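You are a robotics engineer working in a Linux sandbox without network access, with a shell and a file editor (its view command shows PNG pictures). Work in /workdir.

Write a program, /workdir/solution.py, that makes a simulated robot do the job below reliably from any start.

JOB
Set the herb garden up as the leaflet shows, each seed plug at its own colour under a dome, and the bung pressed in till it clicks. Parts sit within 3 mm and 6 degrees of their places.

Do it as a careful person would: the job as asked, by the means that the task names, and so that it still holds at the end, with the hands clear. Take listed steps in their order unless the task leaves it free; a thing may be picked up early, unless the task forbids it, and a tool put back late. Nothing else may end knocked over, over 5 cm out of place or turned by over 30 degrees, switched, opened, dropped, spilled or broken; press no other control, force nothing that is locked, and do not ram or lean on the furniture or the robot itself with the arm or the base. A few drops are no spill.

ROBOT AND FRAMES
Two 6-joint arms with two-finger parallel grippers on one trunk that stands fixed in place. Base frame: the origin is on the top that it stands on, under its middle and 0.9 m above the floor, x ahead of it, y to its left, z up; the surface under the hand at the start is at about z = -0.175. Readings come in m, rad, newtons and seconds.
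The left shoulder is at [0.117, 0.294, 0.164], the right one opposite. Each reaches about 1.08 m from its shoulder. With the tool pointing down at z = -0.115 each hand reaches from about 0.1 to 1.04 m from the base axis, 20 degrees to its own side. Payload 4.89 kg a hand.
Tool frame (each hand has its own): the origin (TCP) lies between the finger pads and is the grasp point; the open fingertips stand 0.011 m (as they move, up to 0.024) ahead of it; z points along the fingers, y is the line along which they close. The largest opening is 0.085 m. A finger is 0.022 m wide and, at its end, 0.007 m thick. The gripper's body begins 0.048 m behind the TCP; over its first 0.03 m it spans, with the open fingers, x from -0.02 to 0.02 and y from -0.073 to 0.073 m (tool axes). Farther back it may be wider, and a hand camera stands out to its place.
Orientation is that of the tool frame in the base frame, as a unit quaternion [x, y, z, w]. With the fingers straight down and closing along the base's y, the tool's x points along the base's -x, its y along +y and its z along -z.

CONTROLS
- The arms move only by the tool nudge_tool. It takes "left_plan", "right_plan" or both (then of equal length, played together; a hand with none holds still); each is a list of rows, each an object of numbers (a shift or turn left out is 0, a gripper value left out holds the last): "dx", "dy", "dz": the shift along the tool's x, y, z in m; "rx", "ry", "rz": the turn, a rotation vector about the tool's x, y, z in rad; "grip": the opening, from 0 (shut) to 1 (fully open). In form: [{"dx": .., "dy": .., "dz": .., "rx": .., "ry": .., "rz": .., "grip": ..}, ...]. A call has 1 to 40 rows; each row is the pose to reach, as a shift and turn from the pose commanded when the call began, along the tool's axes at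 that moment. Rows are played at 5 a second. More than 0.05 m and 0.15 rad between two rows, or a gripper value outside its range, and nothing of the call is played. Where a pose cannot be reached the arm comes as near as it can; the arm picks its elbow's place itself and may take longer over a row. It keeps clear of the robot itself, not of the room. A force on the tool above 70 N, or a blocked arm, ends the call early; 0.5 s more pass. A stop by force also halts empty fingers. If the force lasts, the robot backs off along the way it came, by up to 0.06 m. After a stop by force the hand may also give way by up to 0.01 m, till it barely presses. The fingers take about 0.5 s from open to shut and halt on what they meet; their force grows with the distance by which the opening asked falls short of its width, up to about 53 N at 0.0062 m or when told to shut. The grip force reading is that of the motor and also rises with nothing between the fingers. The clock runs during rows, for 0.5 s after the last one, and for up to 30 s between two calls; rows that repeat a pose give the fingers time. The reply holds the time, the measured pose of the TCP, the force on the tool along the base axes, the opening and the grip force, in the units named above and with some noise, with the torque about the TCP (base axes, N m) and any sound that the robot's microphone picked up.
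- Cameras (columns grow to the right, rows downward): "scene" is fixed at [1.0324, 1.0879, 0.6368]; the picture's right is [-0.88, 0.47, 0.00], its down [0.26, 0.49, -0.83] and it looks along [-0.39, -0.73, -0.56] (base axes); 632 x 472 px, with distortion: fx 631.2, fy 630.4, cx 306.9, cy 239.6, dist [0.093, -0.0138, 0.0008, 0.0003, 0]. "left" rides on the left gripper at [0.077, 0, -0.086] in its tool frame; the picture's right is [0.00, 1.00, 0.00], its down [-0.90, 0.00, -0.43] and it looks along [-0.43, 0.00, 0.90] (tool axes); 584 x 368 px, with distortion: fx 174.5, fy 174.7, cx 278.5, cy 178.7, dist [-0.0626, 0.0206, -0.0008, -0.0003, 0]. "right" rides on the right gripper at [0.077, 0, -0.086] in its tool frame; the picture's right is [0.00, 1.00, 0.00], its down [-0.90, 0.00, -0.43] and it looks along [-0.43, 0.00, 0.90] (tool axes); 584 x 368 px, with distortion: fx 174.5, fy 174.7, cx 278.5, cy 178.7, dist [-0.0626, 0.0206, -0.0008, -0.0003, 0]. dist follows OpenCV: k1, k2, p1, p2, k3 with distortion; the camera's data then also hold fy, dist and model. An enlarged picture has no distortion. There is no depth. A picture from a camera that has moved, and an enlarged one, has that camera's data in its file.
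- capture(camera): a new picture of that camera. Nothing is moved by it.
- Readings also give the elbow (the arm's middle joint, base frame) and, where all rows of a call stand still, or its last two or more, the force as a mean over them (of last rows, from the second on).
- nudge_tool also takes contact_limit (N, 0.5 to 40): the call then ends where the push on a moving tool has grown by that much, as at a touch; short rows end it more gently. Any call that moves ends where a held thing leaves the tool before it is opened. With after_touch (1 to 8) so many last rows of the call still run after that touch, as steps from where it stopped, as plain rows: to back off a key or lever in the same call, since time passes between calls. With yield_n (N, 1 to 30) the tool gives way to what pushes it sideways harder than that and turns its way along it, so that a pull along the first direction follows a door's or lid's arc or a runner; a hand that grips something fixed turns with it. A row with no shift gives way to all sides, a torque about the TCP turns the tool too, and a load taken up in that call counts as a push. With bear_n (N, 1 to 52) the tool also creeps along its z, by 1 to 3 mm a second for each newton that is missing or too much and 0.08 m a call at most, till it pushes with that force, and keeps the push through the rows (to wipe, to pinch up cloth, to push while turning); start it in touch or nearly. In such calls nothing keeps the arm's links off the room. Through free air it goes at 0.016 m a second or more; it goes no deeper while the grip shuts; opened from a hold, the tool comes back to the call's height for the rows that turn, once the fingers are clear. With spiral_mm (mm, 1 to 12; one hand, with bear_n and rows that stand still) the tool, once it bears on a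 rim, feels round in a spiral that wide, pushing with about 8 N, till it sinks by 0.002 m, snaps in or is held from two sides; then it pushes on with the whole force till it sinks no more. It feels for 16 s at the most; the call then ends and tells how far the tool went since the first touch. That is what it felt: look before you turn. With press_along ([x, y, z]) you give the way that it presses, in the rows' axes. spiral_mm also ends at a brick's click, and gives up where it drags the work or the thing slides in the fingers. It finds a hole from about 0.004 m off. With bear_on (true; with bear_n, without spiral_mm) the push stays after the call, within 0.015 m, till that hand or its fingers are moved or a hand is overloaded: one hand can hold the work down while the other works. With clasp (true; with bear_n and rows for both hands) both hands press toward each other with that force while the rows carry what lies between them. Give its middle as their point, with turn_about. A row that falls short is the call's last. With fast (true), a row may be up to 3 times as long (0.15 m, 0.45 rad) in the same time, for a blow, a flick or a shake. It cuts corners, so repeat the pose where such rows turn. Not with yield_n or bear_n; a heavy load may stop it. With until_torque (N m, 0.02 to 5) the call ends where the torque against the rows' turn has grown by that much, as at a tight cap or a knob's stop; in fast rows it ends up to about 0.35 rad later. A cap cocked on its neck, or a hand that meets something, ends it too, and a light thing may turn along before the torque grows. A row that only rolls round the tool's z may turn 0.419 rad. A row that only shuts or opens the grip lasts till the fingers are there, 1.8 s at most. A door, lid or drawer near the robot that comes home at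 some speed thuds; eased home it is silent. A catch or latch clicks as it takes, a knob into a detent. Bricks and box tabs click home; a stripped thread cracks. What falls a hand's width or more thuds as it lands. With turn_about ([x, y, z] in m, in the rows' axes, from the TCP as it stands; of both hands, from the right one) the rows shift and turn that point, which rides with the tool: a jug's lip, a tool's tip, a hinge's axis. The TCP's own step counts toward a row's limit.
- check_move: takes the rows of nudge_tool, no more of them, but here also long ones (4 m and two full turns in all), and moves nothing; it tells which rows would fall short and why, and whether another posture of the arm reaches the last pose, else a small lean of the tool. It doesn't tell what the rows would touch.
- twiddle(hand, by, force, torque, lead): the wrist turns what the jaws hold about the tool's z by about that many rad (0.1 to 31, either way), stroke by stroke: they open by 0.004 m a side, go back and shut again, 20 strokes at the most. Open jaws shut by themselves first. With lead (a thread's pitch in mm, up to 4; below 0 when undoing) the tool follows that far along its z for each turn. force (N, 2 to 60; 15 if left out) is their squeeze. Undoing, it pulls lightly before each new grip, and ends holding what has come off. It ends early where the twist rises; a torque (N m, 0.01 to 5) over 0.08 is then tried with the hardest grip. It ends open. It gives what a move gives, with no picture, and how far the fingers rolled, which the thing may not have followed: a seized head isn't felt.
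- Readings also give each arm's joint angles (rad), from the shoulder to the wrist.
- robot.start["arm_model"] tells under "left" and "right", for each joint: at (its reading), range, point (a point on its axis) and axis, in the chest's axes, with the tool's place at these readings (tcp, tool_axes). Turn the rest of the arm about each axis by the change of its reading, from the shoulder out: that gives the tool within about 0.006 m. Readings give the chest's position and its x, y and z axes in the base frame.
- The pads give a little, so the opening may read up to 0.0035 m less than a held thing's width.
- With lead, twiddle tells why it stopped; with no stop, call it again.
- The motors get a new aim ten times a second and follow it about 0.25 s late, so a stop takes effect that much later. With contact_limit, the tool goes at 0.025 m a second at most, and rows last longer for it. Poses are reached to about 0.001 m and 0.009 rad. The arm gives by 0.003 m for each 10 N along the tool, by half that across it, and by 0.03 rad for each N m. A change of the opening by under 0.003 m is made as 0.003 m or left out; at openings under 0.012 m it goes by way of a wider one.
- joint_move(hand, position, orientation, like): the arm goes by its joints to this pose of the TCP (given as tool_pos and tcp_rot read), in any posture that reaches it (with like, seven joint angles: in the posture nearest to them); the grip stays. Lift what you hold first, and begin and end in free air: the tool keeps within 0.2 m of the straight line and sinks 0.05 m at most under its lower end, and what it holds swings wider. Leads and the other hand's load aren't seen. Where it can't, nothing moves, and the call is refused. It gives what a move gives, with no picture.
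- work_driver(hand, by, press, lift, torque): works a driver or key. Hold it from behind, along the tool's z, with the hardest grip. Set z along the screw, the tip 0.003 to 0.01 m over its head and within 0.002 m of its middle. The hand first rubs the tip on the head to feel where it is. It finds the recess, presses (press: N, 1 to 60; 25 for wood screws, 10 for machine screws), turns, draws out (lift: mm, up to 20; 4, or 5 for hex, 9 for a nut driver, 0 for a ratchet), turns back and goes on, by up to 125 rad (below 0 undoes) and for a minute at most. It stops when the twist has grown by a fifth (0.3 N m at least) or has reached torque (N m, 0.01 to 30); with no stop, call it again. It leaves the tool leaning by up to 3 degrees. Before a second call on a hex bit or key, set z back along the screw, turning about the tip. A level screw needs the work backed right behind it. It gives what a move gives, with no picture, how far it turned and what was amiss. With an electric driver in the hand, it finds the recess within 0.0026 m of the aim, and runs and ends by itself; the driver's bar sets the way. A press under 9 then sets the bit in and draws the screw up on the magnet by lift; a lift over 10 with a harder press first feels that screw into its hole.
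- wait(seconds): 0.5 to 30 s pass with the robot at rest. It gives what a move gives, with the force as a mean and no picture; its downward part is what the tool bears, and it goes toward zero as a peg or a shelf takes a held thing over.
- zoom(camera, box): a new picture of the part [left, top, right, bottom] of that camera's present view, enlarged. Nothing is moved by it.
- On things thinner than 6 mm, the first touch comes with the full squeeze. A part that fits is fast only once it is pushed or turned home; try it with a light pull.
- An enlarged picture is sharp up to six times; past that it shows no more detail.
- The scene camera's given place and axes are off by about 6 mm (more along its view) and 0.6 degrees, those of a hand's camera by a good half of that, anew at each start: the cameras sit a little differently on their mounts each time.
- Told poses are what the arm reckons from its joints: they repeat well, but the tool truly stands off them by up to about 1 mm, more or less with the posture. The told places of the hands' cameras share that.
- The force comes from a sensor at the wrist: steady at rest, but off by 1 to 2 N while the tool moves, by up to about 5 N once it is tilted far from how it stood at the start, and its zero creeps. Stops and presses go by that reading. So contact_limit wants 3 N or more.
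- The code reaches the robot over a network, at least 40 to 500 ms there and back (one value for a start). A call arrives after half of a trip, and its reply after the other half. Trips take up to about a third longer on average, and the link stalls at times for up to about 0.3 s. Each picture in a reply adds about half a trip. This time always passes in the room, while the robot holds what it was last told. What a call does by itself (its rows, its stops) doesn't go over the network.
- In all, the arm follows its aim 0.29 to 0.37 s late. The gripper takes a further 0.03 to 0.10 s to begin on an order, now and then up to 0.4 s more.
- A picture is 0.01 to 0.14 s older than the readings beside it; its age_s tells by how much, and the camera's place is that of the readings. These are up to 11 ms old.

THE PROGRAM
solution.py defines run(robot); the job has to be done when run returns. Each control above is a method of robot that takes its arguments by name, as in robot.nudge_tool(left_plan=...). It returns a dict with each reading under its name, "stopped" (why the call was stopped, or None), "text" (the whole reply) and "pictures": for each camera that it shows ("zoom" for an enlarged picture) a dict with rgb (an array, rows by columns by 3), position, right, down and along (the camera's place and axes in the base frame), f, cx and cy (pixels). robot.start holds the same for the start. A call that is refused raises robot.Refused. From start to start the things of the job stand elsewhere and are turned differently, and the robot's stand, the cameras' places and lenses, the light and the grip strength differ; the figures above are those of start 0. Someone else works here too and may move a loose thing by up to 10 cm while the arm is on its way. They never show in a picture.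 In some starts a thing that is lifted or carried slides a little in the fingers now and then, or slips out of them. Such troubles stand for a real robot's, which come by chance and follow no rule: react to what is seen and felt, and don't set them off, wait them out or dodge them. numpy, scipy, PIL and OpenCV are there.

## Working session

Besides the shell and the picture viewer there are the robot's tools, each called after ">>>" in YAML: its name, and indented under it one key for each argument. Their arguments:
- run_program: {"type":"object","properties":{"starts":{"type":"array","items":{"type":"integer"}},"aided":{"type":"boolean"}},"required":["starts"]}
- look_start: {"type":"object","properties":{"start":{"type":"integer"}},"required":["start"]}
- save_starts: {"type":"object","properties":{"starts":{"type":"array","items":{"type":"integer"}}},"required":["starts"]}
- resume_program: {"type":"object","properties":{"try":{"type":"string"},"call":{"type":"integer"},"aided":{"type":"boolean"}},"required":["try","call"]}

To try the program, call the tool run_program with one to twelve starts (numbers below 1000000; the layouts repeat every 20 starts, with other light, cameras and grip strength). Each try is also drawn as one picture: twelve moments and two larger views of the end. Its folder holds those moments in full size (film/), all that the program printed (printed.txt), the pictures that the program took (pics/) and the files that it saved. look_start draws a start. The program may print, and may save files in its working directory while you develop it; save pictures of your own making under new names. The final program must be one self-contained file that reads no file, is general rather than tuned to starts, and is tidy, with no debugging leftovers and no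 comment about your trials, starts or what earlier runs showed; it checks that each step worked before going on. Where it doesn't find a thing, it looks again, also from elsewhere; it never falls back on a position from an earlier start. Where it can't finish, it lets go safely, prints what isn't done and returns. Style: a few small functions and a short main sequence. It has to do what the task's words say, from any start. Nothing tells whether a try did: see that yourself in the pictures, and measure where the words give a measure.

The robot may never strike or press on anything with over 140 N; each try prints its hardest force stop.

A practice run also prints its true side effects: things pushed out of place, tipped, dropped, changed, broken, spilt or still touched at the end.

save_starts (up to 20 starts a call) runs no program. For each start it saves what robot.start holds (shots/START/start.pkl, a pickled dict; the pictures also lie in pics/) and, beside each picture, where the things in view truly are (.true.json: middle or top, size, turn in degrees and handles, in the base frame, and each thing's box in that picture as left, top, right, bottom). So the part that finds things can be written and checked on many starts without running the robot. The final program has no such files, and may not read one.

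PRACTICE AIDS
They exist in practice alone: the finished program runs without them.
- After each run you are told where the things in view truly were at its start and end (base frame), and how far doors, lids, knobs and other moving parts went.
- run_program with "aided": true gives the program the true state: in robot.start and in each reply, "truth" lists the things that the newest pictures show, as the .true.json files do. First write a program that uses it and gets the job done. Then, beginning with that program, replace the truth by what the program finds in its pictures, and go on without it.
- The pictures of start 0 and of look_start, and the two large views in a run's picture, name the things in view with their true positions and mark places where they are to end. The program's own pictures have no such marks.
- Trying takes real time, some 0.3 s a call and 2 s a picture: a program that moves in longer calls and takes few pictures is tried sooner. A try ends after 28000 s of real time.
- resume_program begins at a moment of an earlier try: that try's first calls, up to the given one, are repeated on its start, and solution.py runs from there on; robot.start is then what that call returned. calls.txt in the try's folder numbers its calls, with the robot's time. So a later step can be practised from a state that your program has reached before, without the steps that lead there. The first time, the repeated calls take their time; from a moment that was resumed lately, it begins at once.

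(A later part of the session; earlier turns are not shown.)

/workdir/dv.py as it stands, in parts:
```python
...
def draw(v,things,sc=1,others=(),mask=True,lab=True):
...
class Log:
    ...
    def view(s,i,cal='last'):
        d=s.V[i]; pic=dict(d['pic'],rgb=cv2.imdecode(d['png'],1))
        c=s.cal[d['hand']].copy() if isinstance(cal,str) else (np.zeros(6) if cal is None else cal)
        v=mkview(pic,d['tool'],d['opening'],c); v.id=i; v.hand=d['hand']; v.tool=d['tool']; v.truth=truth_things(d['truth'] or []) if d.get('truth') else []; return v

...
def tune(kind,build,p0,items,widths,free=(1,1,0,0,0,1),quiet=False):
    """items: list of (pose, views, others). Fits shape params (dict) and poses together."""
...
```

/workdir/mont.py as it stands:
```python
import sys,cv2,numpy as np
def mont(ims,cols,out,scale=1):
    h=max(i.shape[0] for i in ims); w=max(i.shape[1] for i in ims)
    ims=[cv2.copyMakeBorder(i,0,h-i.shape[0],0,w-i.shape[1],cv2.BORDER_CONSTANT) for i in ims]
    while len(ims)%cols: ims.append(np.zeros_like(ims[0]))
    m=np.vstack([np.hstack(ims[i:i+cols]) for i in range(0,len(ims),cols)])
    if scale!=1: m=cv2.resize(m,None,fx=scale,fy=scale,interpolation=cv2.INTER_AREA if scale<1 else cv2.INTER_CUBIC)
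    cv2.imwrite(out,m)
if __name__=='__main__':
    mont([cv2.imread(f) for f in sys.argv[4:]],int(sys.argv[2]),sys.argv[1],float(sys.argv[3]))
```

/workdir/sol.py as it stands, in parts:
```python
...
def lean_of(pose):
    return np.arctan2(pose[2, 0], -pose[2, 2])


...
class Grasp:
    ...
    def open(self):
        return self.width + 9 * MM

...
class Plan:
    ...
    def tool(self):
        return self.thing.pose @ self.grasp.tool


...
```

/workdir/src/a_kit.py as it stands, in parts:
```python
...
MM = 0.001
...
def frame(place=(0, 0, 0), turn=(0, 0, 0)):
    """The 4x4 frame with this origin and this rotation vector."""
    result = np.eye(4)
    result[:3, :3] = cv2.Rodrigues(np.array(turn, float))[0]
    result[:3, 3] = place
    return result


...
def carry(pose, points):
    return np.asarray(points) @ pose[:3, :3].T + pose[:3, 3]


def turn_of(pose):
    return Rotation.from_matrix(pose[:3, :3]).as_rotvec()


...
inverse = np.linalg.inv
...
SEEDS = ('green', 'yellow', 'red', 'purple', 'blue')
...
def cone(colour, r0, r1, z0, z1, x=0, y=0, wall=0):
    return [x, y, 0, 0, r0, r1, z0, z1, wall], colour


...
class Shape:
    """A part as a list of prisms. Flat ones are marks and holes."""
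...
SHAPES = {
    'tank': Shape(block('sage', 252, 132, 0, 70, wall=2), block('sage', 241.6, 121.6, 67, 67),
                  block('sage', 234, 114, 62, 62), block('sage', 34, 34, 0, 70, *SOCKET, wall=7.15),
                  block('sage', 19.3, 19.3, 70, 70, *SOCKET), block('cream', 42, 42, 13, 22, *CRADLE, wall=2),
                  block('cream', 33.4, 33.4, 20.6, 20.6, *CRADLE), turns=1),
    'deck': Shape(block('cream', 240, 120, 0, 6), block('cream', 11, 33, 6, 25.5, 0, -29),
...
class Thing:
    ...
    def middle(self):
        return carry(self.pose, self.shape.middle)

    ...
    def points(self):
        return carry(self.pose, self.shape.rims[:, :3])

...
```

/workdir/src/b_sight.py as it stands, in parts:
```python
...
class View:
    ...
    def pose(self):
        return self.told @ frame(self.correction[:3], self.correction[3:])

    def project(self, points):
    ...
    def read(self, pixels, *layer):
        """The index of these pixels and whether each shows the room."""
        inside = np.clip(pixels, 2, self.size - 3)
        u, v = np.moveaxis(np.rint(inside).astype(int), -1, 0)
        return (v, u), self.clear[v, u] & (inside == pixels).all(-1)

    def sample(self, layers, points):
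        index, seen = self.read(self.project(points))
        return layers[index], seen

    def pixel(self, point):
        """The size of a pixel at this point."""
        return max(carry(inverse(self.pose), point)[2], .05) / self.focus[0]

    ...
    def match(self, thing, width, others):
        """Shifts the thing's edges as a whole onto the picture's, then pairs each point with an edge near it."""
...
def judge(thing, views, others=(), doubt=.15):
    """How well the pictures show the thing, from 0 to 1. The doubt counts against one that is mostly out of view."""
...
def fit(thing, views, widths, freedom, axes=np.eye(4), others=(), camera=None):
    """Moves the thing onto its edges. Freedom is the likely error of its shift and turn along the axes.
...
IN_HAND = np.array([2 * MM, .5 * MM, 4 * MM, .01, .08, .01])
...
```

View /workdir/v/b.png

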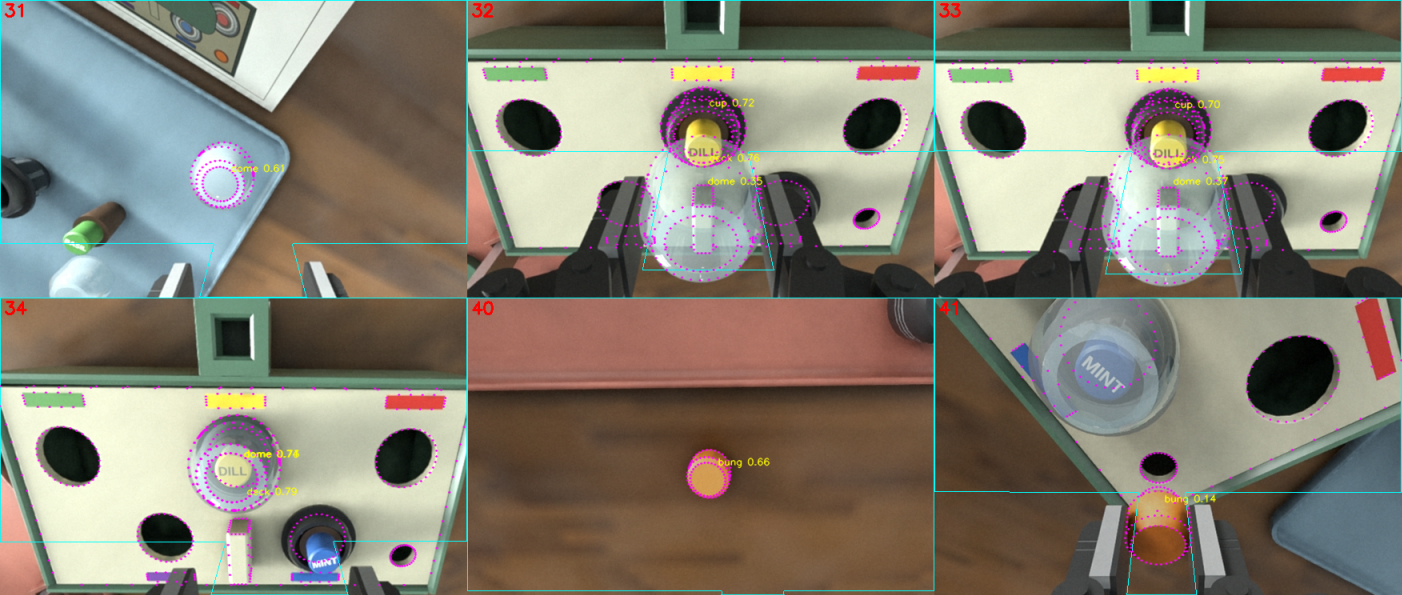

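View /workdir/v/a.png

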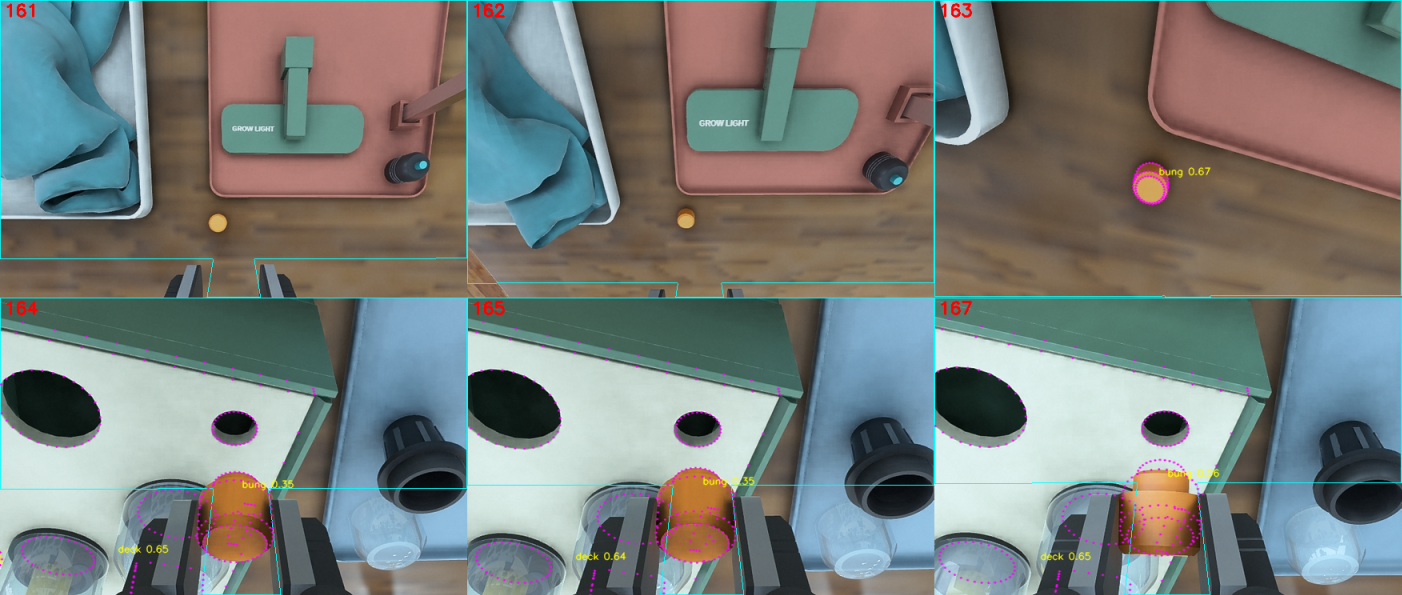

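```bash
cd /workdir && cat > t9.py <<'E'
from dv import *
ims=[]
for run,i,kind in (('011_start0',32,'dome'),('011_start0',37,'dome'),('011_start0',41,'bung'),('011_start4',164,'bung'),('011_start4',167,'bung'),('011_start0',40,'bung')):
    L=Log(run); v=L.view(i); f=[f for f in L.fits if f['views']==[i] and f['kind']==kind and f['who']!='find'][0]
    t=Thing(kind,f['first'] if i!=40 else f['pose']); U=v.project(t.points()); c=U.mean(0); h=np.ptp(U,axis=0).max()*.7
    sc=460/(2*h); im=draw(v,[t] if i!=167 else [],sc,mask=False,lab=False); im=cv2.copyMakeBorder(im,500,500,500,500,0)
    x,y=((c-h)*sc+500).astype(int); ims.append(im[y:y+460,x:x+460])
mont(ims,3,'v/a.png',1)
E
python3 t9.py
```

```text
(no output)
```

View /workdir/v/a.png

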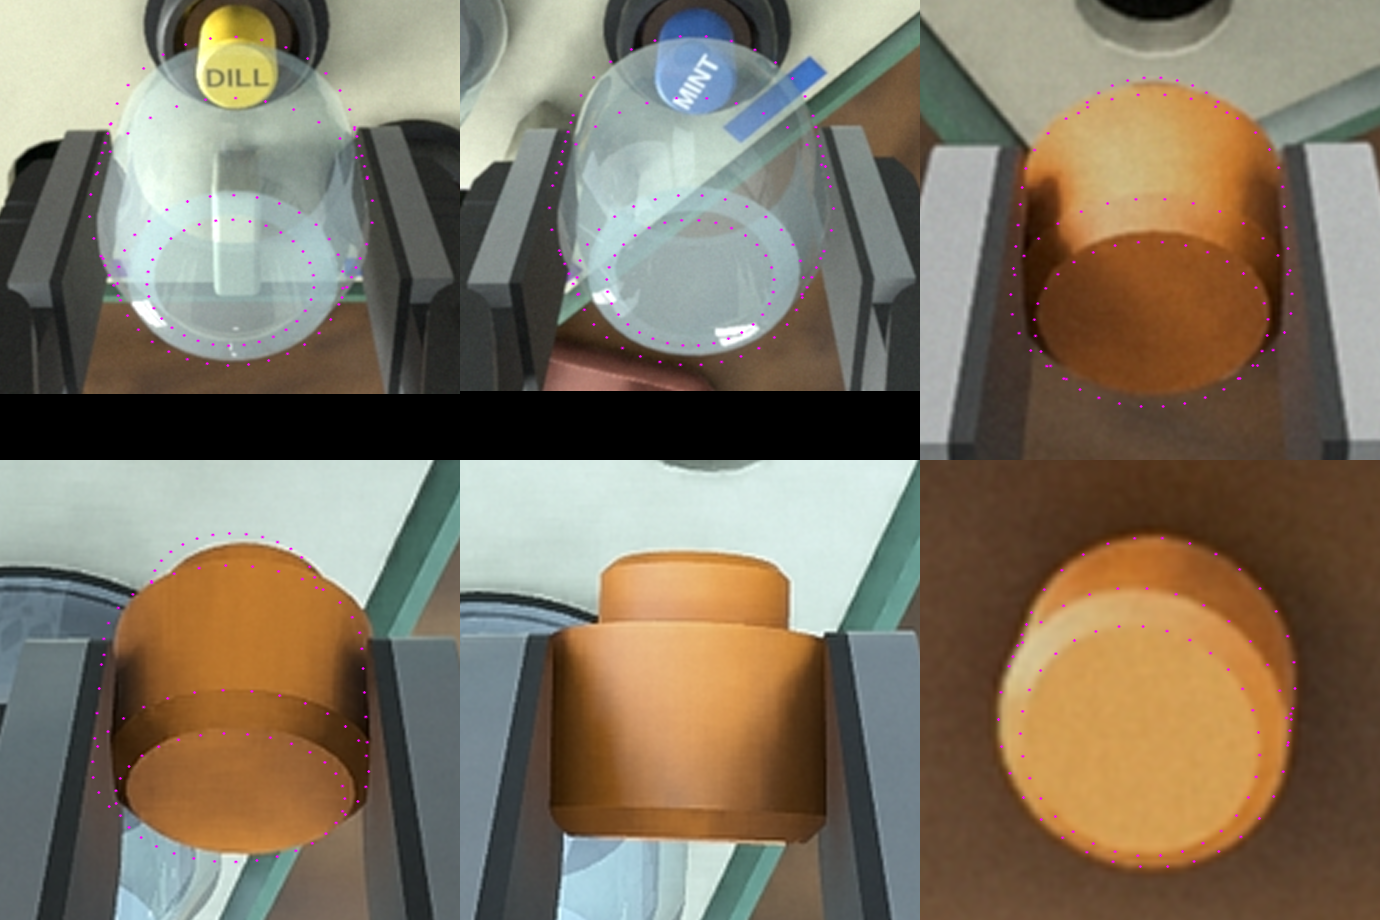

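```bash
cd /workdir && cat > t9.py <<'E'
from dv import *
for run in ('010_start3','010_start5','011_start0','011_start4'):
    L=Log(run); print(run,{h:(c*1000).round(1).tolist() for h,c in L.cal.items()}); last=None
    for f in L.fits:
        if f['who']=='inspect': last=f['kind']
        if f['who']=='measure' and f['kind']==last:
            last=None; T=L.V[f['views'][0]]['tool']; a,b=inverse(T)@f['first'],inverse(T)@f['pose']
            print('  ',f['kind'],L.V[f['views'][0]]['hand'],((b-a)[:3,3]*1000).round(1),'rot %.1f'%np.degrees(turn_of(b@inverse(a))[1]),'lean %.0f'%np.degrees(lean_of(T)),'s%.2f'%f['score'])
E
python3 t9.py; grep "eased" runs/011_start*/dev.txt | head -20
```

```text
010_start3 {'left': [-2.0, 1.3, -4.8, -1.0, 2.7, 2.0], 'right': [1.6, 2.5, -0.7, -2.0, 1.5, 4.1]}
   pump right [-1.  -0.5 -0.3] rot -0.5 lean -0 s0.61
   deck right [-0.1 -0.6  0.1] rot 0.2 lean -0 s0.74
   cup left [0.5 0.1 0.3] rot 1.1 lean 0 s0.59
   cup left [ 0.7 -0.1  0.9] rot 1.9 lean 0 s0.57
   cup left [-2.1 -0.2  1.6] rot -0.0 lean -1 s0.64
   cup left [-0.6  0.1  1.5] rot 0.8 lean -0 s0.57
   cup left [0.6 0.  0.2] rot 1.3 lean 0 s0.60
   green left [-1.1  0.6 -0.4] rot -0.3 lean 0 s0.31
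   yellow left [-0.4  0.4  0.9] rot 0.6 lean 0 s0.15
   red left [-1.1  0.3 -0.8] rot -0.0 lean 0 s0.29
   purple left [-3.4  0.1  4.7] rot -4.9 lean 0 s0.13
   blue left [-1.2  0.2 -0.6] rot -0.6 lean -0 s0.17
010_start5 {'left': [0.9, 3.3, -7.2, 1.5, 3.0, 5.7], 'right': [-0.5, 2.1, -4.2, 3.7, -1.0, 2.9]}
   pump right [-0.8  0.4 -1.2] rot -0.5 lean -0 s0.64
   deck right [0.  0.3 0.2] rot 0.4 lean 0 s0.74
   cup left [0.8 0.1 1.3] rot 1.0 lean 0 s0.65
   cup left [1.  0.3 1.7] rot 1.8 lean -1 s0.60
   cup left [0.8 0.1 0.4] rot 1.2 lean -0 s0.66
   cup left [ 0.4 -0.5  0.9] rot 1.6 lean 0 s0.62
   cup left [ 0.3 -0.3  1.7] rot 1.7 lean -0 s0.65
   green left [-1.4  0.3  1.3] rot -0.5 lean -1 s0.37
   yellow left [-1.4  0.1  0.3] rot -0.7 lean -0 s0.40
   red left [-2.   0.4  1.6] rot -0.9 lean -0 s0.37
   purple left [-1.6  0.3  0.2] rot -1.1 lean 0 s0.33
   blue left [ 1.5  0.5 -2.7] rot 0.6 lean -0 s0.28
011_start0 {'left': [1.5, -1.0, 2.1, -0.9, 10.8, 3.3], 'right': [0.3, 2.4, -3.3, -0.8, 4.0, 1.5]}
   deck right [ 0.1 -0.1 -0.3] rot 0.1 lean 0 s0.72
   cup left [1.1 0.  0.9] rot 1.4 lean 0 s0.57
   cup left [1.2 0.3 0.3] rot 1.6 lean 0 s0.56
   yellow left [-4.2 -0.5  1.7] rot -4.0 lean 0 s0.13
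   blue left [-0.4 -0.   1.3] rot 0.5 lean 0 s0.13
   dome left [-3.4  0.2  4.4] rot -0.6 lean -0 s0.35
   dome left [-2.4  0.3  3.9] rot -1.0 lean -0 s0.39
   bung right [0.2 0.1 1.3] rot 0.3 lean -9 s0.14
011_start4 {'left': [0.6, 1.0, 0.6, -3.2, 2.2, 1.3], 'right': [1.7, 2.8, 2.2, -9.4, 1.0, 6.1]}
   deck right [-0.2  0.2 -0. ] rot 0.4 lean 0 s0.75
   cup left [0.1 0.2 1.9] rot 0.9 lean -0 s0.63
   cup left [0.2 0.2 2.7] rot 1.3 lean 0 s0.61
   yellow left [-0.8  0.5 -0.1] rot -0.7 lean -0 s0.28
   blue left [-0.9  1.2  0.1] rot 0.1 lean 0 s0.29
   dome left [-2.3  0.   3.8] rot -0.7 lean -0 s0.54
   dome left [-2.4  0.1  2.9] rot -0.9 lean -0 s0.49
   bung right [-3.5  0.8  4.9] rot -1.8 lean -20 s0.35
runs/011_start0/dev.txt:  eased deck True off [-0.0 -0.0 0.4]
runs/011_start0/dev.txt:  eased cup True off [0.1 -0.2 -1.0]
runs/011_start0/dev.txt:  eased cup True off [-0.2 0.2 0.2]
runs/011_start0/dev.txt:  eased yellow True off [-0.2 -0.1 -0.2]
runs/011_start0/dev.txt:  eased blue True off [0.0 0.0 -0.2]
runs/011_start0/dev.txt:  eased dome True off [0.5 -0.4 -0.7]
runs/011_start0/dev.txt:  eased dome True off [0.2 -0.8 -3.8]
runs/011_start0/dev.txt:  eased bung False off [-0.1 -0.8 1.4]
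runs/011_start4/dev.txt:  eased deck True off [-0.4 0.5 -0.2]
runs/011_start4/dev.txt:  eased cup True off [0.4 -0.2 -1.0]
runs/011_start4/dev.txt:  eased cup True off [0.7 -0.1 -1.0]
runs/011_start4/dev.txt:  eased yellow True off [1.0 -0.3 -0.1]
runs/011_start4/dev.txt:  eased blue True off [0.1 0.2 -0.4]
runs/011_start4/dev.txt:  eased dome True off [0.1 -0.2 -4.5]
runs/011_start4/dev.txt:  eased dome True off [-0.0 0.1 -4.5]
runs/011_start4/dev.txt:  eased bung False off [6.9 0.4 -3.4]
runs/011_start4/dev.txt:  eased bung False off [6.7 0.3 -8.3]
runs/011_start4/dev.txt:  eased bung False off [1.9 0.5 -8.5]
runs/011_start4/dev.txt:  eased bung False off [1.5 0.5 -8.4]
```

```bash
cd /workdir && cat > t9.py <<'E'
from dv import *
def items(kind,whos):
    out=[]
    for run in ('011_start0','011_start4'):
        L=Log(run); last=None; seen=set()
        for f in L.fits:
            if f['kind']!=kind: continue
            i=f['views'][0]
            if f['who']=='inspect':
                last=1
                if 'inspect' in whos and f['score']>.15: out.append((f['pose'],[L.view(i)]))
            if f['who']=='measure' and last:
                last=None
                if 'measure' in whos: out.append((f['first'],[L.view(i)]))
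            if f['who']=='sits_right' and i not in seen and 'sits' in whos: seen.add(i); out.append((f['first'],[L.view(i)]))
    return out
for whos in (('inspect',),('sits',),('measure',),('inspect','sits','measure')):
    it=items('dome',whos); print(whos,len(it))
    tune('dome',lambda p:Shape(cone('pale',p.r0,p.r1,0,p.z1),cone('pale',p.r1,p.r2,p.z1,p.z2),cone('pale',p.r3,p.r3,p.z2,p.z2)),dict(r0=22.2,r1=22.2,z1=20,r2=15.8,z2=34,r3=11.7),it,(2,1.5,1,1,.6),free=(1,1,0,0,0,0))
for whos in (('inspect',),('measure',),('inspect','measure')):
    it=items('bung',whos); print(whos,len(it))
    tune('bung',lambda p:Shape(cone('orange',p.r0,p.r0,0,p.z0),cone('orange',p.r1,p.r1,p.z0,p.z1),cone('orange',p.r1,p.r2,p.z1,p.z2)),dict(r0=7.3,z0=7,r1=11,z1=19.5,r2=9,z2=22),it,(2,1.5,1,1,.6),free=(1,1,0,0,0,0))
E
python3 t9.py; python3 - <<'E'
import json
for t in json.load(open('/workdir/shots/0/pics/000_scene.true.json'))['things'][:8]: print(t)
E
```

```text
('inspect',) 6
dome {'r0': 22.73, 'r1': 22.82, 'z1': 15.62, 'r2': 16.01, 'z2': 31.82, 'r3': 11.85} med res 0.04
('sits',) 4
dome {'r0': 21.42, 'r1': 21.94, 'z1': 19.4, 'r2': 15.86, 'z2': 32.16, 'r3': 11.77} med res 0.03
('measure',) 4
dome {'r0': 21.08, 'r1': 21.22, 'z1': 20.36, 'r2': 15.12, 'z2': 32.82, 'r3': 11.25} med res 0.01
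('inspect', 'sits', 'measure') 14
dome {'r0': 22.92, 'r1': 22.35, 'z1': 16.75, 'r2': 16.05, 'z2': 30.86, 'r3': 11.89} med res 0.02
('inspect',) 6
bung {'r0': 11.32, 'z0': 0.07, 'r1': 11.35, 'z1': 13.48, 'r2': 9.62, 'z2': 17.28} med res 0.03
('measure',) 2
bung {'r0': 7.48, 'z0': 4.24, 'r1': 10.49, 'z1': 17.76, 'r2': 9.0, 'z2': 20.33} med res 0.09
('inspect', 'measure') 8
bung {'r0': 7.37, 'z0': 5.13, 'r1': 11.02, 'z1': 18.34, 'r2': 8.98, 'z2': 20.42} med res 0.03
{'name': 'herb garden tank', 'centre': [0.534, 0.047, -0.14], 'size': [0.252, 0.166, 0.07], 'yaw': 63.0, 'tilt': 0, 'foot_top_z': [-0.175, -0.105], 'box': [240, 196, 321, 286]}
{'name': 'little water pump', 'centre': [0.637, -0.155, -0.149], 'size': [0.032, 0.032, 0.043], 'yaw': 90.0, 'tilt': 0, 'foot_top_z': [-0.171, -0.128], 'box': [198, 202, 213, 222]}
{'name': 'planting deck', 'centre': [0.435, -0.255, -0.158], 'size': [0.24, 0.12, 0.026], 'yaw': 90.0, 'tilt': 0, 'foot_top_z': [-0.171, -0.145], 'box': [232, 157, 308, 198]}
{'name': 'black net cup', 'centre': [0.404, 0.259, -0.15], 'size': [0.045, 0.043, 0.042], 'yaw': 90.0, 'tilt': 0, 'foot_top_z': [-0.171, -0.129], 'box': [375, 265, 398, 290]}
{'name': 'basil seed plug', 'centre': [0.478, 0.387, -0.144], 'size': [0.025, 0.025, 0.054], 'yaw': 90.0, 'tilt': 0, 'foot_top_z': [-0.171, -0.117], 'box': [385, 311, 399, 339]}
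{'name': 'clear sprouting dome', 'centre': [0.404, 0.451, -0.154], 'size': [0.046, 0.043, 0.034], 'yaw': 90.0, 'tilt': 0, 'foot_top_z': [-0.171, -0.137], 'box': [432, 326, 458, 353]}
{'name': 'black net cup', 'centre': [0.404, 0.387, -0.15], 'size': [0.045, 0.043, 0.042], 'yaw': 90.0, 'tilt': 0, 'foot_top_z': [-0.171, -0.129], 'box': [412, 300, 437, 328]}
{'name': 'chive seed plug', 'centre': [0.794, 0.311, -0.148], 'size': [0.025, 0.025, 0.054], 'yaw': 115.0, 'tilt': 0, 'foot_top_z': [-0.175, -0.121], 'box': [207, 342, 222, 372]}
```

```bash
cd /workdir && cat > t9.py <<'E'
from dv import *
L=Log('011_start4'); t=Thing('bung',frame((.6863,-.3661,-.1746)))
vs=[]
for i in range(43,164):
    d=L.V[i]
    if d['hand']!='right' or np.linalg.norm(d['told'][:3,3]-t.middle)>.33: continue
    v=L.view(i)
    if v.read(v.project(t.points()))[1].all() and v.pixel(t.middle)<.0009: vs.append(v)
print([(v.id,round(v.pixel(t.middle)*1000,2),round(float(np.degrees(np.arccos((v.pose[2,3]-t.middle[2])/np.linalg.norm(v.pose[:3,3]-t.middle)))))) for v in vs])
b=lambda p:Shape(cone('orange',7.4,7.4,0,6),cone('orange',p.r1,p.r1,p.z0,p.z1),cone('orange',p.r1,p.r2,p.z1,p.z2))
r=tune('bung',b,dict(z0=6,r1=11,z1=19.5,r2=9,z2=22),[(t.pose,vs)],(1.5,1,1,.6),free=(1,1,0,0,0,0)); print(r[0].pose[:3,3])
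ims=[]
for v in vs[:12]:
    U=v.project(r[0].points()); c=U.mean(0); h=np.ptp(U,axis=0).max()*.7
    sc=230/(2*h); im=draw(v,r,sc,mask=False,lab=False); im=cv2.copyMakeBorder(im,500,500,500,500,0)
    x,y=((c-h)*sc+500).astype(int); ims.append(im[y:y+230,x:x+230])
mont(ims,6,'v/a.png',1)
for v in vs[:12]: print(v.id,v.sample(v.hsv,carry(r[0].pose,SHAPES['bung'].crown))[0].mean(0).round(2), v.sample(v.hsv,carry(r[0].pose,SHAPES['bung'].crown*(5,5,0)))[0].mean(0).round(2))
E
python3 t9.py
```

```text
[(43, np.float64(0.43), 22), (45, np.float64(0.59), 20), (99, np.float64(0.52), 20), (101, np.float64(0.58), 9), (103, np.float64(0.58), 10), (105, np.float64(0.58), 10), (107, np.float64(0.59), 6), (109, np.float64(0.43), 6), (112, np.float64(0.89), 19), (163, np.float64(0.53), 26)]
bung {'z0': 6.72, 'r1': 10.96, 'z1': 19.48, 'r2': 9.27, 'z2': 23.1} med res 0.05
[ 0.68626349 -0.36600201 -0.1746    ]
43 [69.93  0.2   0.93] [26.72  0.33  0.62]
45 [63.29  0.21  0.91] [28.08  0.23  0.52]
99 [64.97  0.21  0.87] [29.94  0.32  0.5 ]
101 [68.29  0.2   0.84] [28.66  0.32  0.46]
103 [64.22  0.22  0.87] [29.01  0.35  0.5 ]
105 [69.46  0.19  0.91] [29.68  0.29  0.52]
107 [72.12  0.19  0.88] [29.89  0.31  0.51]
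109 [73.24  0.18  0.95] [29.41  0.3   0.54]
112 [58.61  0.25  0.91] [25.74  0.32  0.6 ]
163 [38.24  0.56  0.82] [24.37  0.34  0.42]
```

View /workdir/v/a.png

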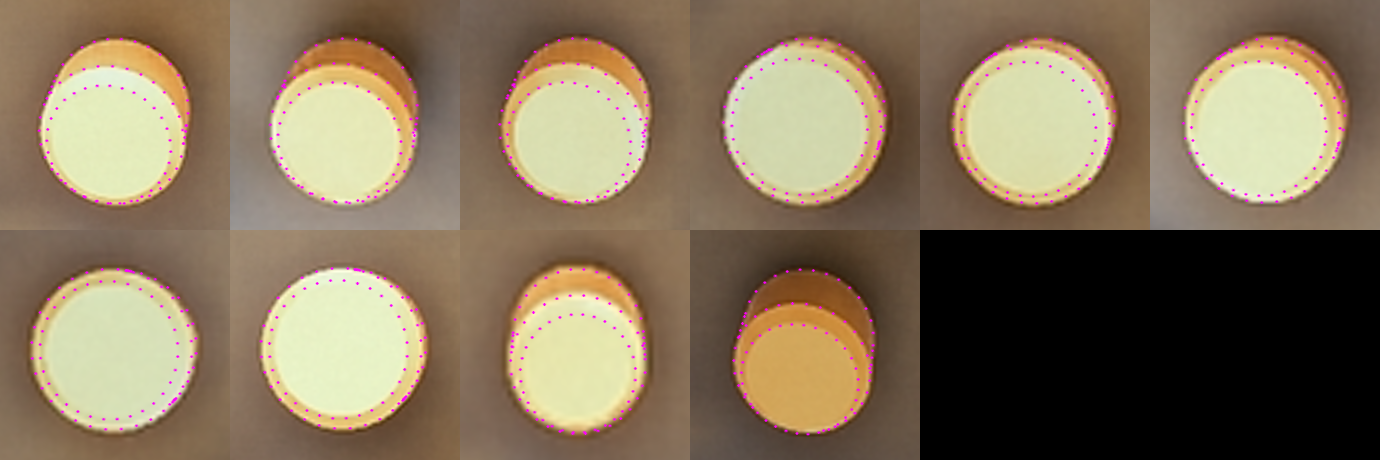

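```bash
cd /workdir && cat > t9.py <<'E'
from dv import *
import copy
ims=[]
for run in ('010_start3','010_start5','011_start0','011_start4'):
    L=Log(run); last=None
    for f in L.fits:
        if f['who']=='inspect': last=f['kind']
        if f['who']=='measure' and f['kind']==last:
            last=None
            if f['kind'] not in SEEDS: continue
            v=L.view(f['views'][0]); t=Thing(f['kind'],f['first'].copy()); w=copy.copy(v); w.near=np.ones_like(v.near)
            fit(t,[w],(8,4,2,1,.6,.4),IN_HAND,v.tool@frame((0,0,.015))); a,b=inverse(v.tool)@f['first'],inverse(v.tool)@t.pose
            print('  ',f['kind'],((b-a)[:3,3]*1000).round(1),'rot %.1f'%np.degrees(turn_of(b@inverse(a))[1]),'s%.2f'%t.score,'was %.2f'%f['score'])
            U=v.project(t.points()); c=U.mean(0); h=np.ptp(U,axis=0).max()*.6
            sc=270/(2*h); im=draw(v,[t],sc,mask=True,lab=False); im=cv2.copyMakeBorder(im,500,500,500,500,0)
            x,y=((c-h)*sc+500).astype(int); ims.append(im[y:y+270,x:x+270])
mont(ims,5,'v/a.png',1)
E
python3 t9.py
```

```text
   green [-1.4  0.4 -0.3] rot -0.5 s0.53 was 0.31
   yellow [-1.2  0.1  0.8] rot -0.4 s0.46 was 0.15
   red [-2.8 -0.2 -1. ] rot -2.5 s0.49 was 0.29
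   purple [-0.4  0.5  0.2] rot 1.2 s0.43 was 0.13
   blue [-1.1  0.  -0. ] rot 0.1 s0.46 was 0.17
   green [-2.3 -0.1  1.1] rot -2.0 s0.44 was 0.37
   yellow [-1.2  0.   0.1] rot -0.6 s0.45 was 0.40
   red [-2.8  0.4  1.4] rot -2.2 s0.42 was 0.37
   purple [-1.4 -0.3  1.2] rot -0.5 s0.43 was 0.33
   blue [-3.3  0.1  1.1] rot -3.5 s0.41 was 0.28
   yellow [-1.7 -0.7  1.2] rot -0.9 s0.45 was 0.13
   blue [-1.5 -0.4  1.6] rot -0.6 s0.41 was 0.13
   yellow [-2.3 -0.3 -0.7] rot -3.2 s0.26 was 0.28
   blue [-1.1  0.9 -0.1] rot -0.2 s0.35 was 0.29
```

View /workdir/v/a.png

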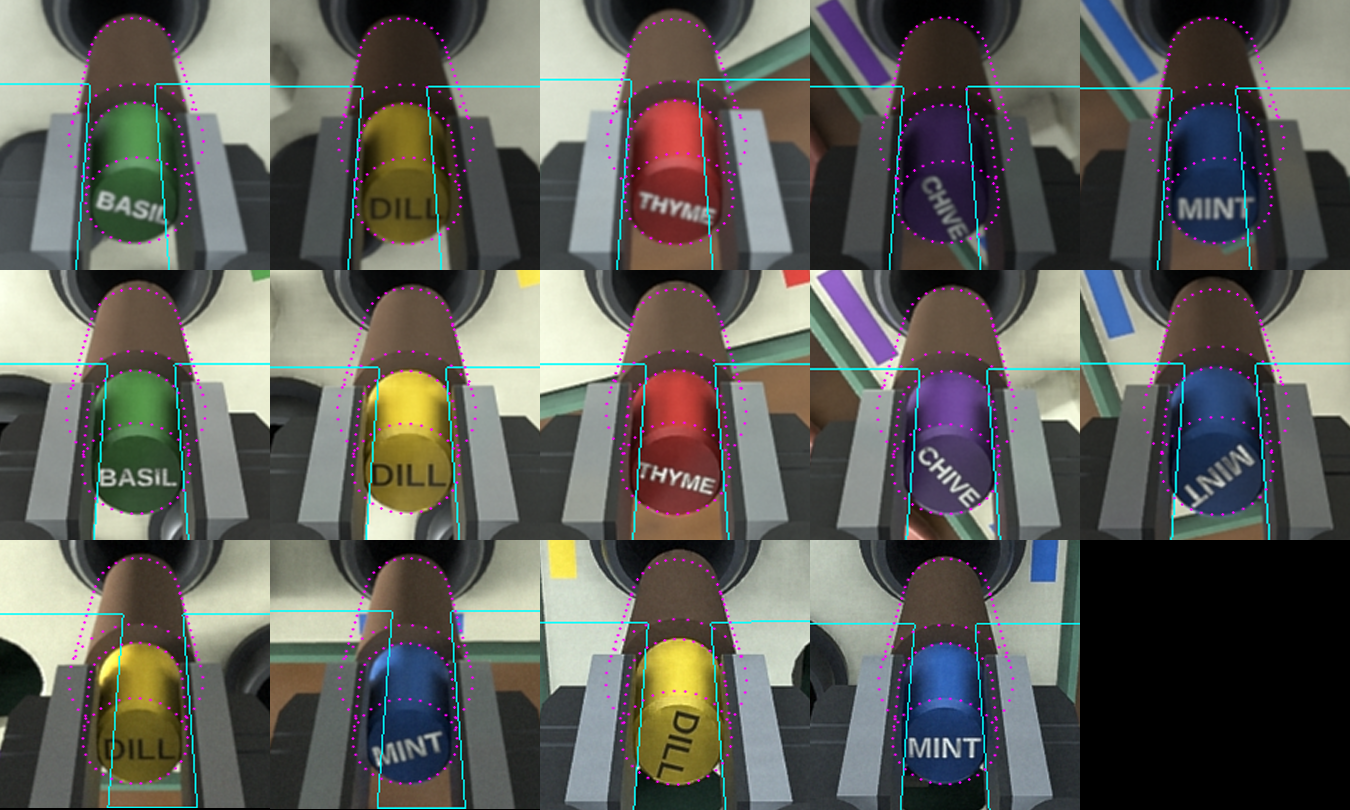

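```bash
cd /workdir && cat > t9.py <<'E'
from dv import *
import copy
def blind(v): w=copy.copy(v); w.near=np.ones_like(v.near); return w
def items(kinds,whos,runs=('010_start3','010_start5','011_start0','011_start4')):
    out=[]
    for run in runs:
        L=Log(run); last=None; seen=set()
        for f in L.fits:
            if f['kind'] not in kinds: continue
            i=f['views'][0]
            if f['who']=='inspect':
                last=1
                if 'inspect' in whos and f['score']>.3 and f['pose'][2,3]<-.165:
                    p=f['pose'].copy(); p[2,3]=-.1712 if p[2,3]>-.1735 and f['kind']!='purple' else -.175; out.append((p,[blind(L.view(i))]))
            if f['who']=='measure' and last:
                last=None
                if 'measure' in whos: out.append((f['first'],[blind(L.view(i))]))
    return out
if __name__=='__main__':
  for kind,W in (('dome',44.4),('bung',22),('cup',37.4)):
    for p,(v,) in items((kind,),('measure',))[:5]:
        s=f'{kind} open {L.V[v.id]["opening"] if 0 else 0}'
        for sx,sy in ((1,1),(1,.95),(1.04,.95),(.95,.95)):
            c=inverse(v.tool)@p; S=frame(c[:3,3])@np.diag([sx,sy,1,1])@frame(-c[:3,3])
            t=Thing(kind,v.tool@S@c); fit(t,[v],(8,4,2,1,.6,.4),IN_HAND,v.tool@frame((0,0,.015))); b=inverse(v.tool)@t.pose
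            s+=' | %s s%.2f'%(((b-c)[:3,3]*1000).round(1),t.score)
        print(s)
  b=lambda p:Shape(cone('dark',p.r0,p.r1,0,p.z1),cone('dark',p.r1,p.r2,p.z1,p.z2),cone('green',p.r3,p.r3,p.z2,p.z3),cone('green',p.r3,p.r4,p.z3,p.z4))
  for whos in (('inspect',),('measure',),('inspect','measure')):
    it=items(SEEDS,whos); print(whos,len(it))
    tune('green',b,dict(r0=9.5,r1=12.2,z1=33,r2=10.5,z2=36,r3=8.7,z3=52.5,r4=8,z4=53.6),it,(1.5,1,1,.6,.6),free=(1,1,0,0,0,0))
E
python3 t9.py
```

```text
dome open 0 | [-3.4  0.2  4.4] s0.37 | [-1.9  0.2  1.9] s0.34 | [-2.9  0.2  1.6] s0.32 | [-0.8  0.2  1.3] s0.39
dome open 0 | [-2.4  0.3  3.9] s0.40 | [-1.   0.3  2. ] s0.43 | [-2.   0.2  3.1] s0.39 | [0.1 0.3 1. ] s0.46
dome open 0 | [-2.3  0.   3.8] s0.55 | [-0.4  0.   1.5] s0.51 | [ 0.2 -0.   2.2] s0.44 | [ 0.4 -0.   0.3] s0.56
dome open 0 | [-2.4  0.1  3. ] s0.51 | [-1.  -0.1  0.7] s0.49 | [-2.  -0.1  0.9] s0.48 | [ 0.2 -0.1 -0.3] s0.50
bung open 0 | [0.2 0.1 1.3] s0.52 | [ 1.1  0.1 -0.3] s0.55 | [0.6 0.1 0.4] s0.54 | [ 2.3  0.2 -2.2] s0.52
bung open 0 | [-0.2  0.4  1.5] s0.51 | [0.8 0.8 0. ] s0.48 | [ 1.7  0.7 -0.1] s0.45 | [-1.2  0.9  1.1] s0.57
cup open 0 | [0.6 0.  0.2] s0.59 | [ 0.9 -0.2 -0.3] s0.60 | [ 0.5 -0.1  1.4] s0.57 | [ 2.4 -0.3 -2.7] s0.57
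cup open 0 | [-0.3 -0.4  1.4] s0.58 | [ 1.  -0.1 -0. ] s0.62 | [-0.2  0.   2.2] s0.61 | [ 2.8 -0.2 -2.9] s0.59
cup open 0 | [-0.7  0.1  1.3] s0.64 | [ 0.5 -0.2 -0.8] s0.66 | [-0.9 -0.2  1.5] s0.67 | [-0.5 -0.5 -1.8] s0.64
cup open 0 | [-0.9  0.2  1.4] s0.57 | [-0.8 -0.4  0.6] s0.59 | [-0.6 -0.4  2. ] s0.61 | [ 2.7 -0.7 -3.3] s0.56
cup open 0 | [ 0.6 -0.   0.2] s0.59 | [ 1.3 -0.2 -0.9] s0.63 | [-0.1 -0.4  1.6] s0.60 | [ 2.9 -0.2 -3.5] s0.60
('inspect',) 15
green {'r0': 9.82, 'r1': 12.41, 'z1': 34.57, 'r2': 10.51, 'z2': 34.95, 'r3': 8.67, 'z3': 52.09, 'r4': 7.83, 'z4': 54.36} med res 0.02
('measure',) 14
green {'r0': 8.66, 'r1': 10.7, 'z1': 34.85, 'r2': 9.83, 'z2': 37.16, 'r3': 8.08, 'z3': 54.27, 'r4': 7.36, 'z4': 55.69} med res 0.01
('inspect', 'measure') 29
green {'r0': 9.68, 'r1': 12.35, 'z1': 35.32, 'r2': 10.32, 'z2': 35.39, 'r3': 8.61, 'z3': 52.66, 'r4': 8.57, 'z4': 52.7} med res 0.01
```

```bash
cd /workdir && cat > t10.py <<'E'
from t9 import *
from scipy.optimize import least_squares
def sq(kind,p,v):
    c=inverse(v.tool)@p
    def pose(x): 
        S=frame(c[:3,3]+x[:3]*MM,(0,x[3]*.01,0))@np.diag([1+x[4]*.01,1+x[5]*.01,1+x[6]*.01,1])@frame(-c[:3,3]); return v.tool@S@c
    x=np.zeros(7)
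    for w in (3,2,1,1,.6,.6,.4):
        t=Thing(kind,pose(x)); pts,px,nr,wt=v.match(t,w*MM,())
        r=least_squares(lambda x:np.r_[((v.project(carry(pose(x),pts))-px)*nr).sum(1)*np.sqrt(wt)/2,x/np.array([1,.5,.7,1,10,10,2])],x,loss='cauchy',f_scale=1); x=r.x
    return x,judge(Thing(kind,pose(x)),[v])
for kinds in (('dome',),('bung',),('cup',),SEEDS,('pump',)):
    print(kinds)
    for p,(v,) in items(kinds,('measure',))[:7]:
        x,s=sq(kinds[0],p,v); print('  ',x.round(1),'%.2f'%s)
E
python3 t10.py
```

```text
('dome',)
   [ 0.   0.3  0.1 -0.4 -4.  -5.3 -2.7] 0.36
   [ 0.   0.5  0.1 -0.3 -1.4 -4.8 -4.4] 0.45
   [-0.1  0.   0.1 -0.3 -0.5 -4.1 -4.6] 0.55
   [-0.3 -0.   0.  -0.6 -1.6 -3.7 -2.8] 0.50
('bung',)
   [ 0.8  0.2  0.2 -0.1 -2.3  2.1 -0.3] 0.50
   [ 0.5  0.5  0.1  0.1 -2.3 -3.  -0. ] 0.52
('cup',)
   [-0.1 -0.3  0.  -0.  -1.5 -2.8 -0.1] 0.60
   [-0.  -0.1  0.1 -0.2 -1.4 -4.9 -0.5] 0.59
   [-0.3 -0.3 -0.1  0.4 -0.8 -4.7  0.9] 0.67
   [-0.1 -0.5 -0.   0.1 -0.4 -4.9  0.1] 0.60
   [-0.  -0.2  0.   0.1 -0.4 -2.9  0.1] 0.64
   [ 0.8 -0.1  0.1  0.2 -0.4 -4.1  0.2] 0.65
   [ 1.5  0.2  0.1  0.5 -1.1 -4.6  0.8] 0.62
('green', 'yellow', 'red', 'purple', 'blue')
   [ -0.4  -0.1  -0.1   0.5  -1.4 -10.5   0.9] 0.65
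   [  0.   -0.6  -0.    0.3  -2.8 -10.8   0.6] 0.60
   [-1.1 -0.2 -0.2  0.2 -0.1 -9.   0.7] 0.65
   [ -0.3  -0.1  -0.1   0.5  -1.9 -11.9   1.1] 0.57
   [-0.7  0.2 -0.2  0.3 -0.8 -3.9  0.8] 0.45
   [  0.2   0.3   0.1   0.3  -1.8 -10.5   0.2] 0.64
   [ -0.2   0.7  -0.1   0.2  -1.1 -10.8   0.5] 0.62
('pump',)
   [-0.8 -0.7 -0.2 -0.2 -0.   1.   0.1] 0.65
   [-1.2  0.4 -0.2 -0.2 -0.   1.5  0.4] 0.68
```

```bash
cd /workdir && cat > t10.py <<'E'
from t9 import *
def held(kinds,s):
    out=[]
    for p,(v,) in items(kinds,('measure',)):
        c=inverse(v.tool)@p; out.append((v.tool@frame(c[:3,3])@np.diag([1,s,1,1])@frame(-c[:3,3])@c,[v]))
    return out
W=(1.5,1,1,.6,.6); F=(1,1,0,0,0,0)
b=lambda p:Shape(cone('dark',p.r0,p.r1,0,p.z1),cone('green',p.r3,p.r3,p.z1,p.z3),cone('green',p.r3,p.r4,p.z3,p.z4))
for it in (held(SEEDS,.89),held(SEEDS,.89)+items(SEEDS,('inspect',))):
    r=tune('green',b,dict(r0=9.7,r1=12.3,z1=35,r3=8.6,z3=52.3,r4=7.8,z4=54),it,W,free=F); print(np.mean([t.score for t in r]))
b=lambda p:Shape(cone('pale',p.r0,p.r0,0,p.z1),cone('pale',p.r0,p.r2,p.z1,p.z2),cone('pale',p.r3,p.r3,p.z2,p.z2))
for it in (held(('dome',),.955),held(('dome',),.955)+items(('dome',),('inspect',))):
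    r=tune('dome',b,dict(r0=22.2,z1=20,r2=15.8,z2=33,r3=11.7),it,W,free=F); print(np.mean([t.score for t in r]))
b=lambda p:Shape(cone('dark',p.a,p.b,0,31),cone('dark',p.f,p.f,32,p.z0),cone('dark',p.c,p.c,p.z0,p.z1),cone('dark',p.c,p.d,p.z1,p.z2),cone('black',p.e,p.e,p.z2,p.z2))
for it in (held(('cup',),.955),held(('cup',),.955)+items(('cup',),('inspect',))):
    r=tune('cup',b,dict(a=12.5,b=15.5,f=22.3,z0=33,c=18.7,z1=38.6,d=16.9,z2=42,e=14.5),it,W,free=F); print(np.mean([t.score for t in r]))
E
python3 t10.py
```

```text
green {'r0': 9.72, 'r1': 12.31, 'z1': 35.9, 'r3': 8.47, 'z3': 53.14, 'r4': 7.6, 'z4': 54.57} med res 0.04
0.6015814489453163
green {'r0': 9.61, 'r1': 12.34, 'z1': 36.14, 'r3': 8.56, 'z3': 53.32, 'r4': 7.61, 'z4': 54.71} med res 0.02
0.6893242389863254
dome {'r0': 22.24, 'z1': 19.27, 'r2': 15.87, 'z2': 32.06, 'r3': 11.8} med res 0.05
0.4783049281546079
dome {'r0': 22.59, 'z1': 16.13, 'r2': 15.97, 'z2': 31.63, 'r3': 11.84} med res 0.03
0.5756681755348789
cup {'a': 13.62, 'b': 13.92, 'f': 22.36, 'z0': 32.03, 'c': 18.43, 'z1': 38.76, 'd': 16.88, 'z2': 41.2, 'e': 14.56} med res 0.05
0.6012958536282043
cup {'a': 12.57, 'b': 14.89, 'f': 22.54, 'z0': 32.09, 'c': 18.76, 'z1': 38.45, 'd': 16.94, 'z2': 40.91, 'e': 14.6} med res 0.04
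0.6726397213840427
```

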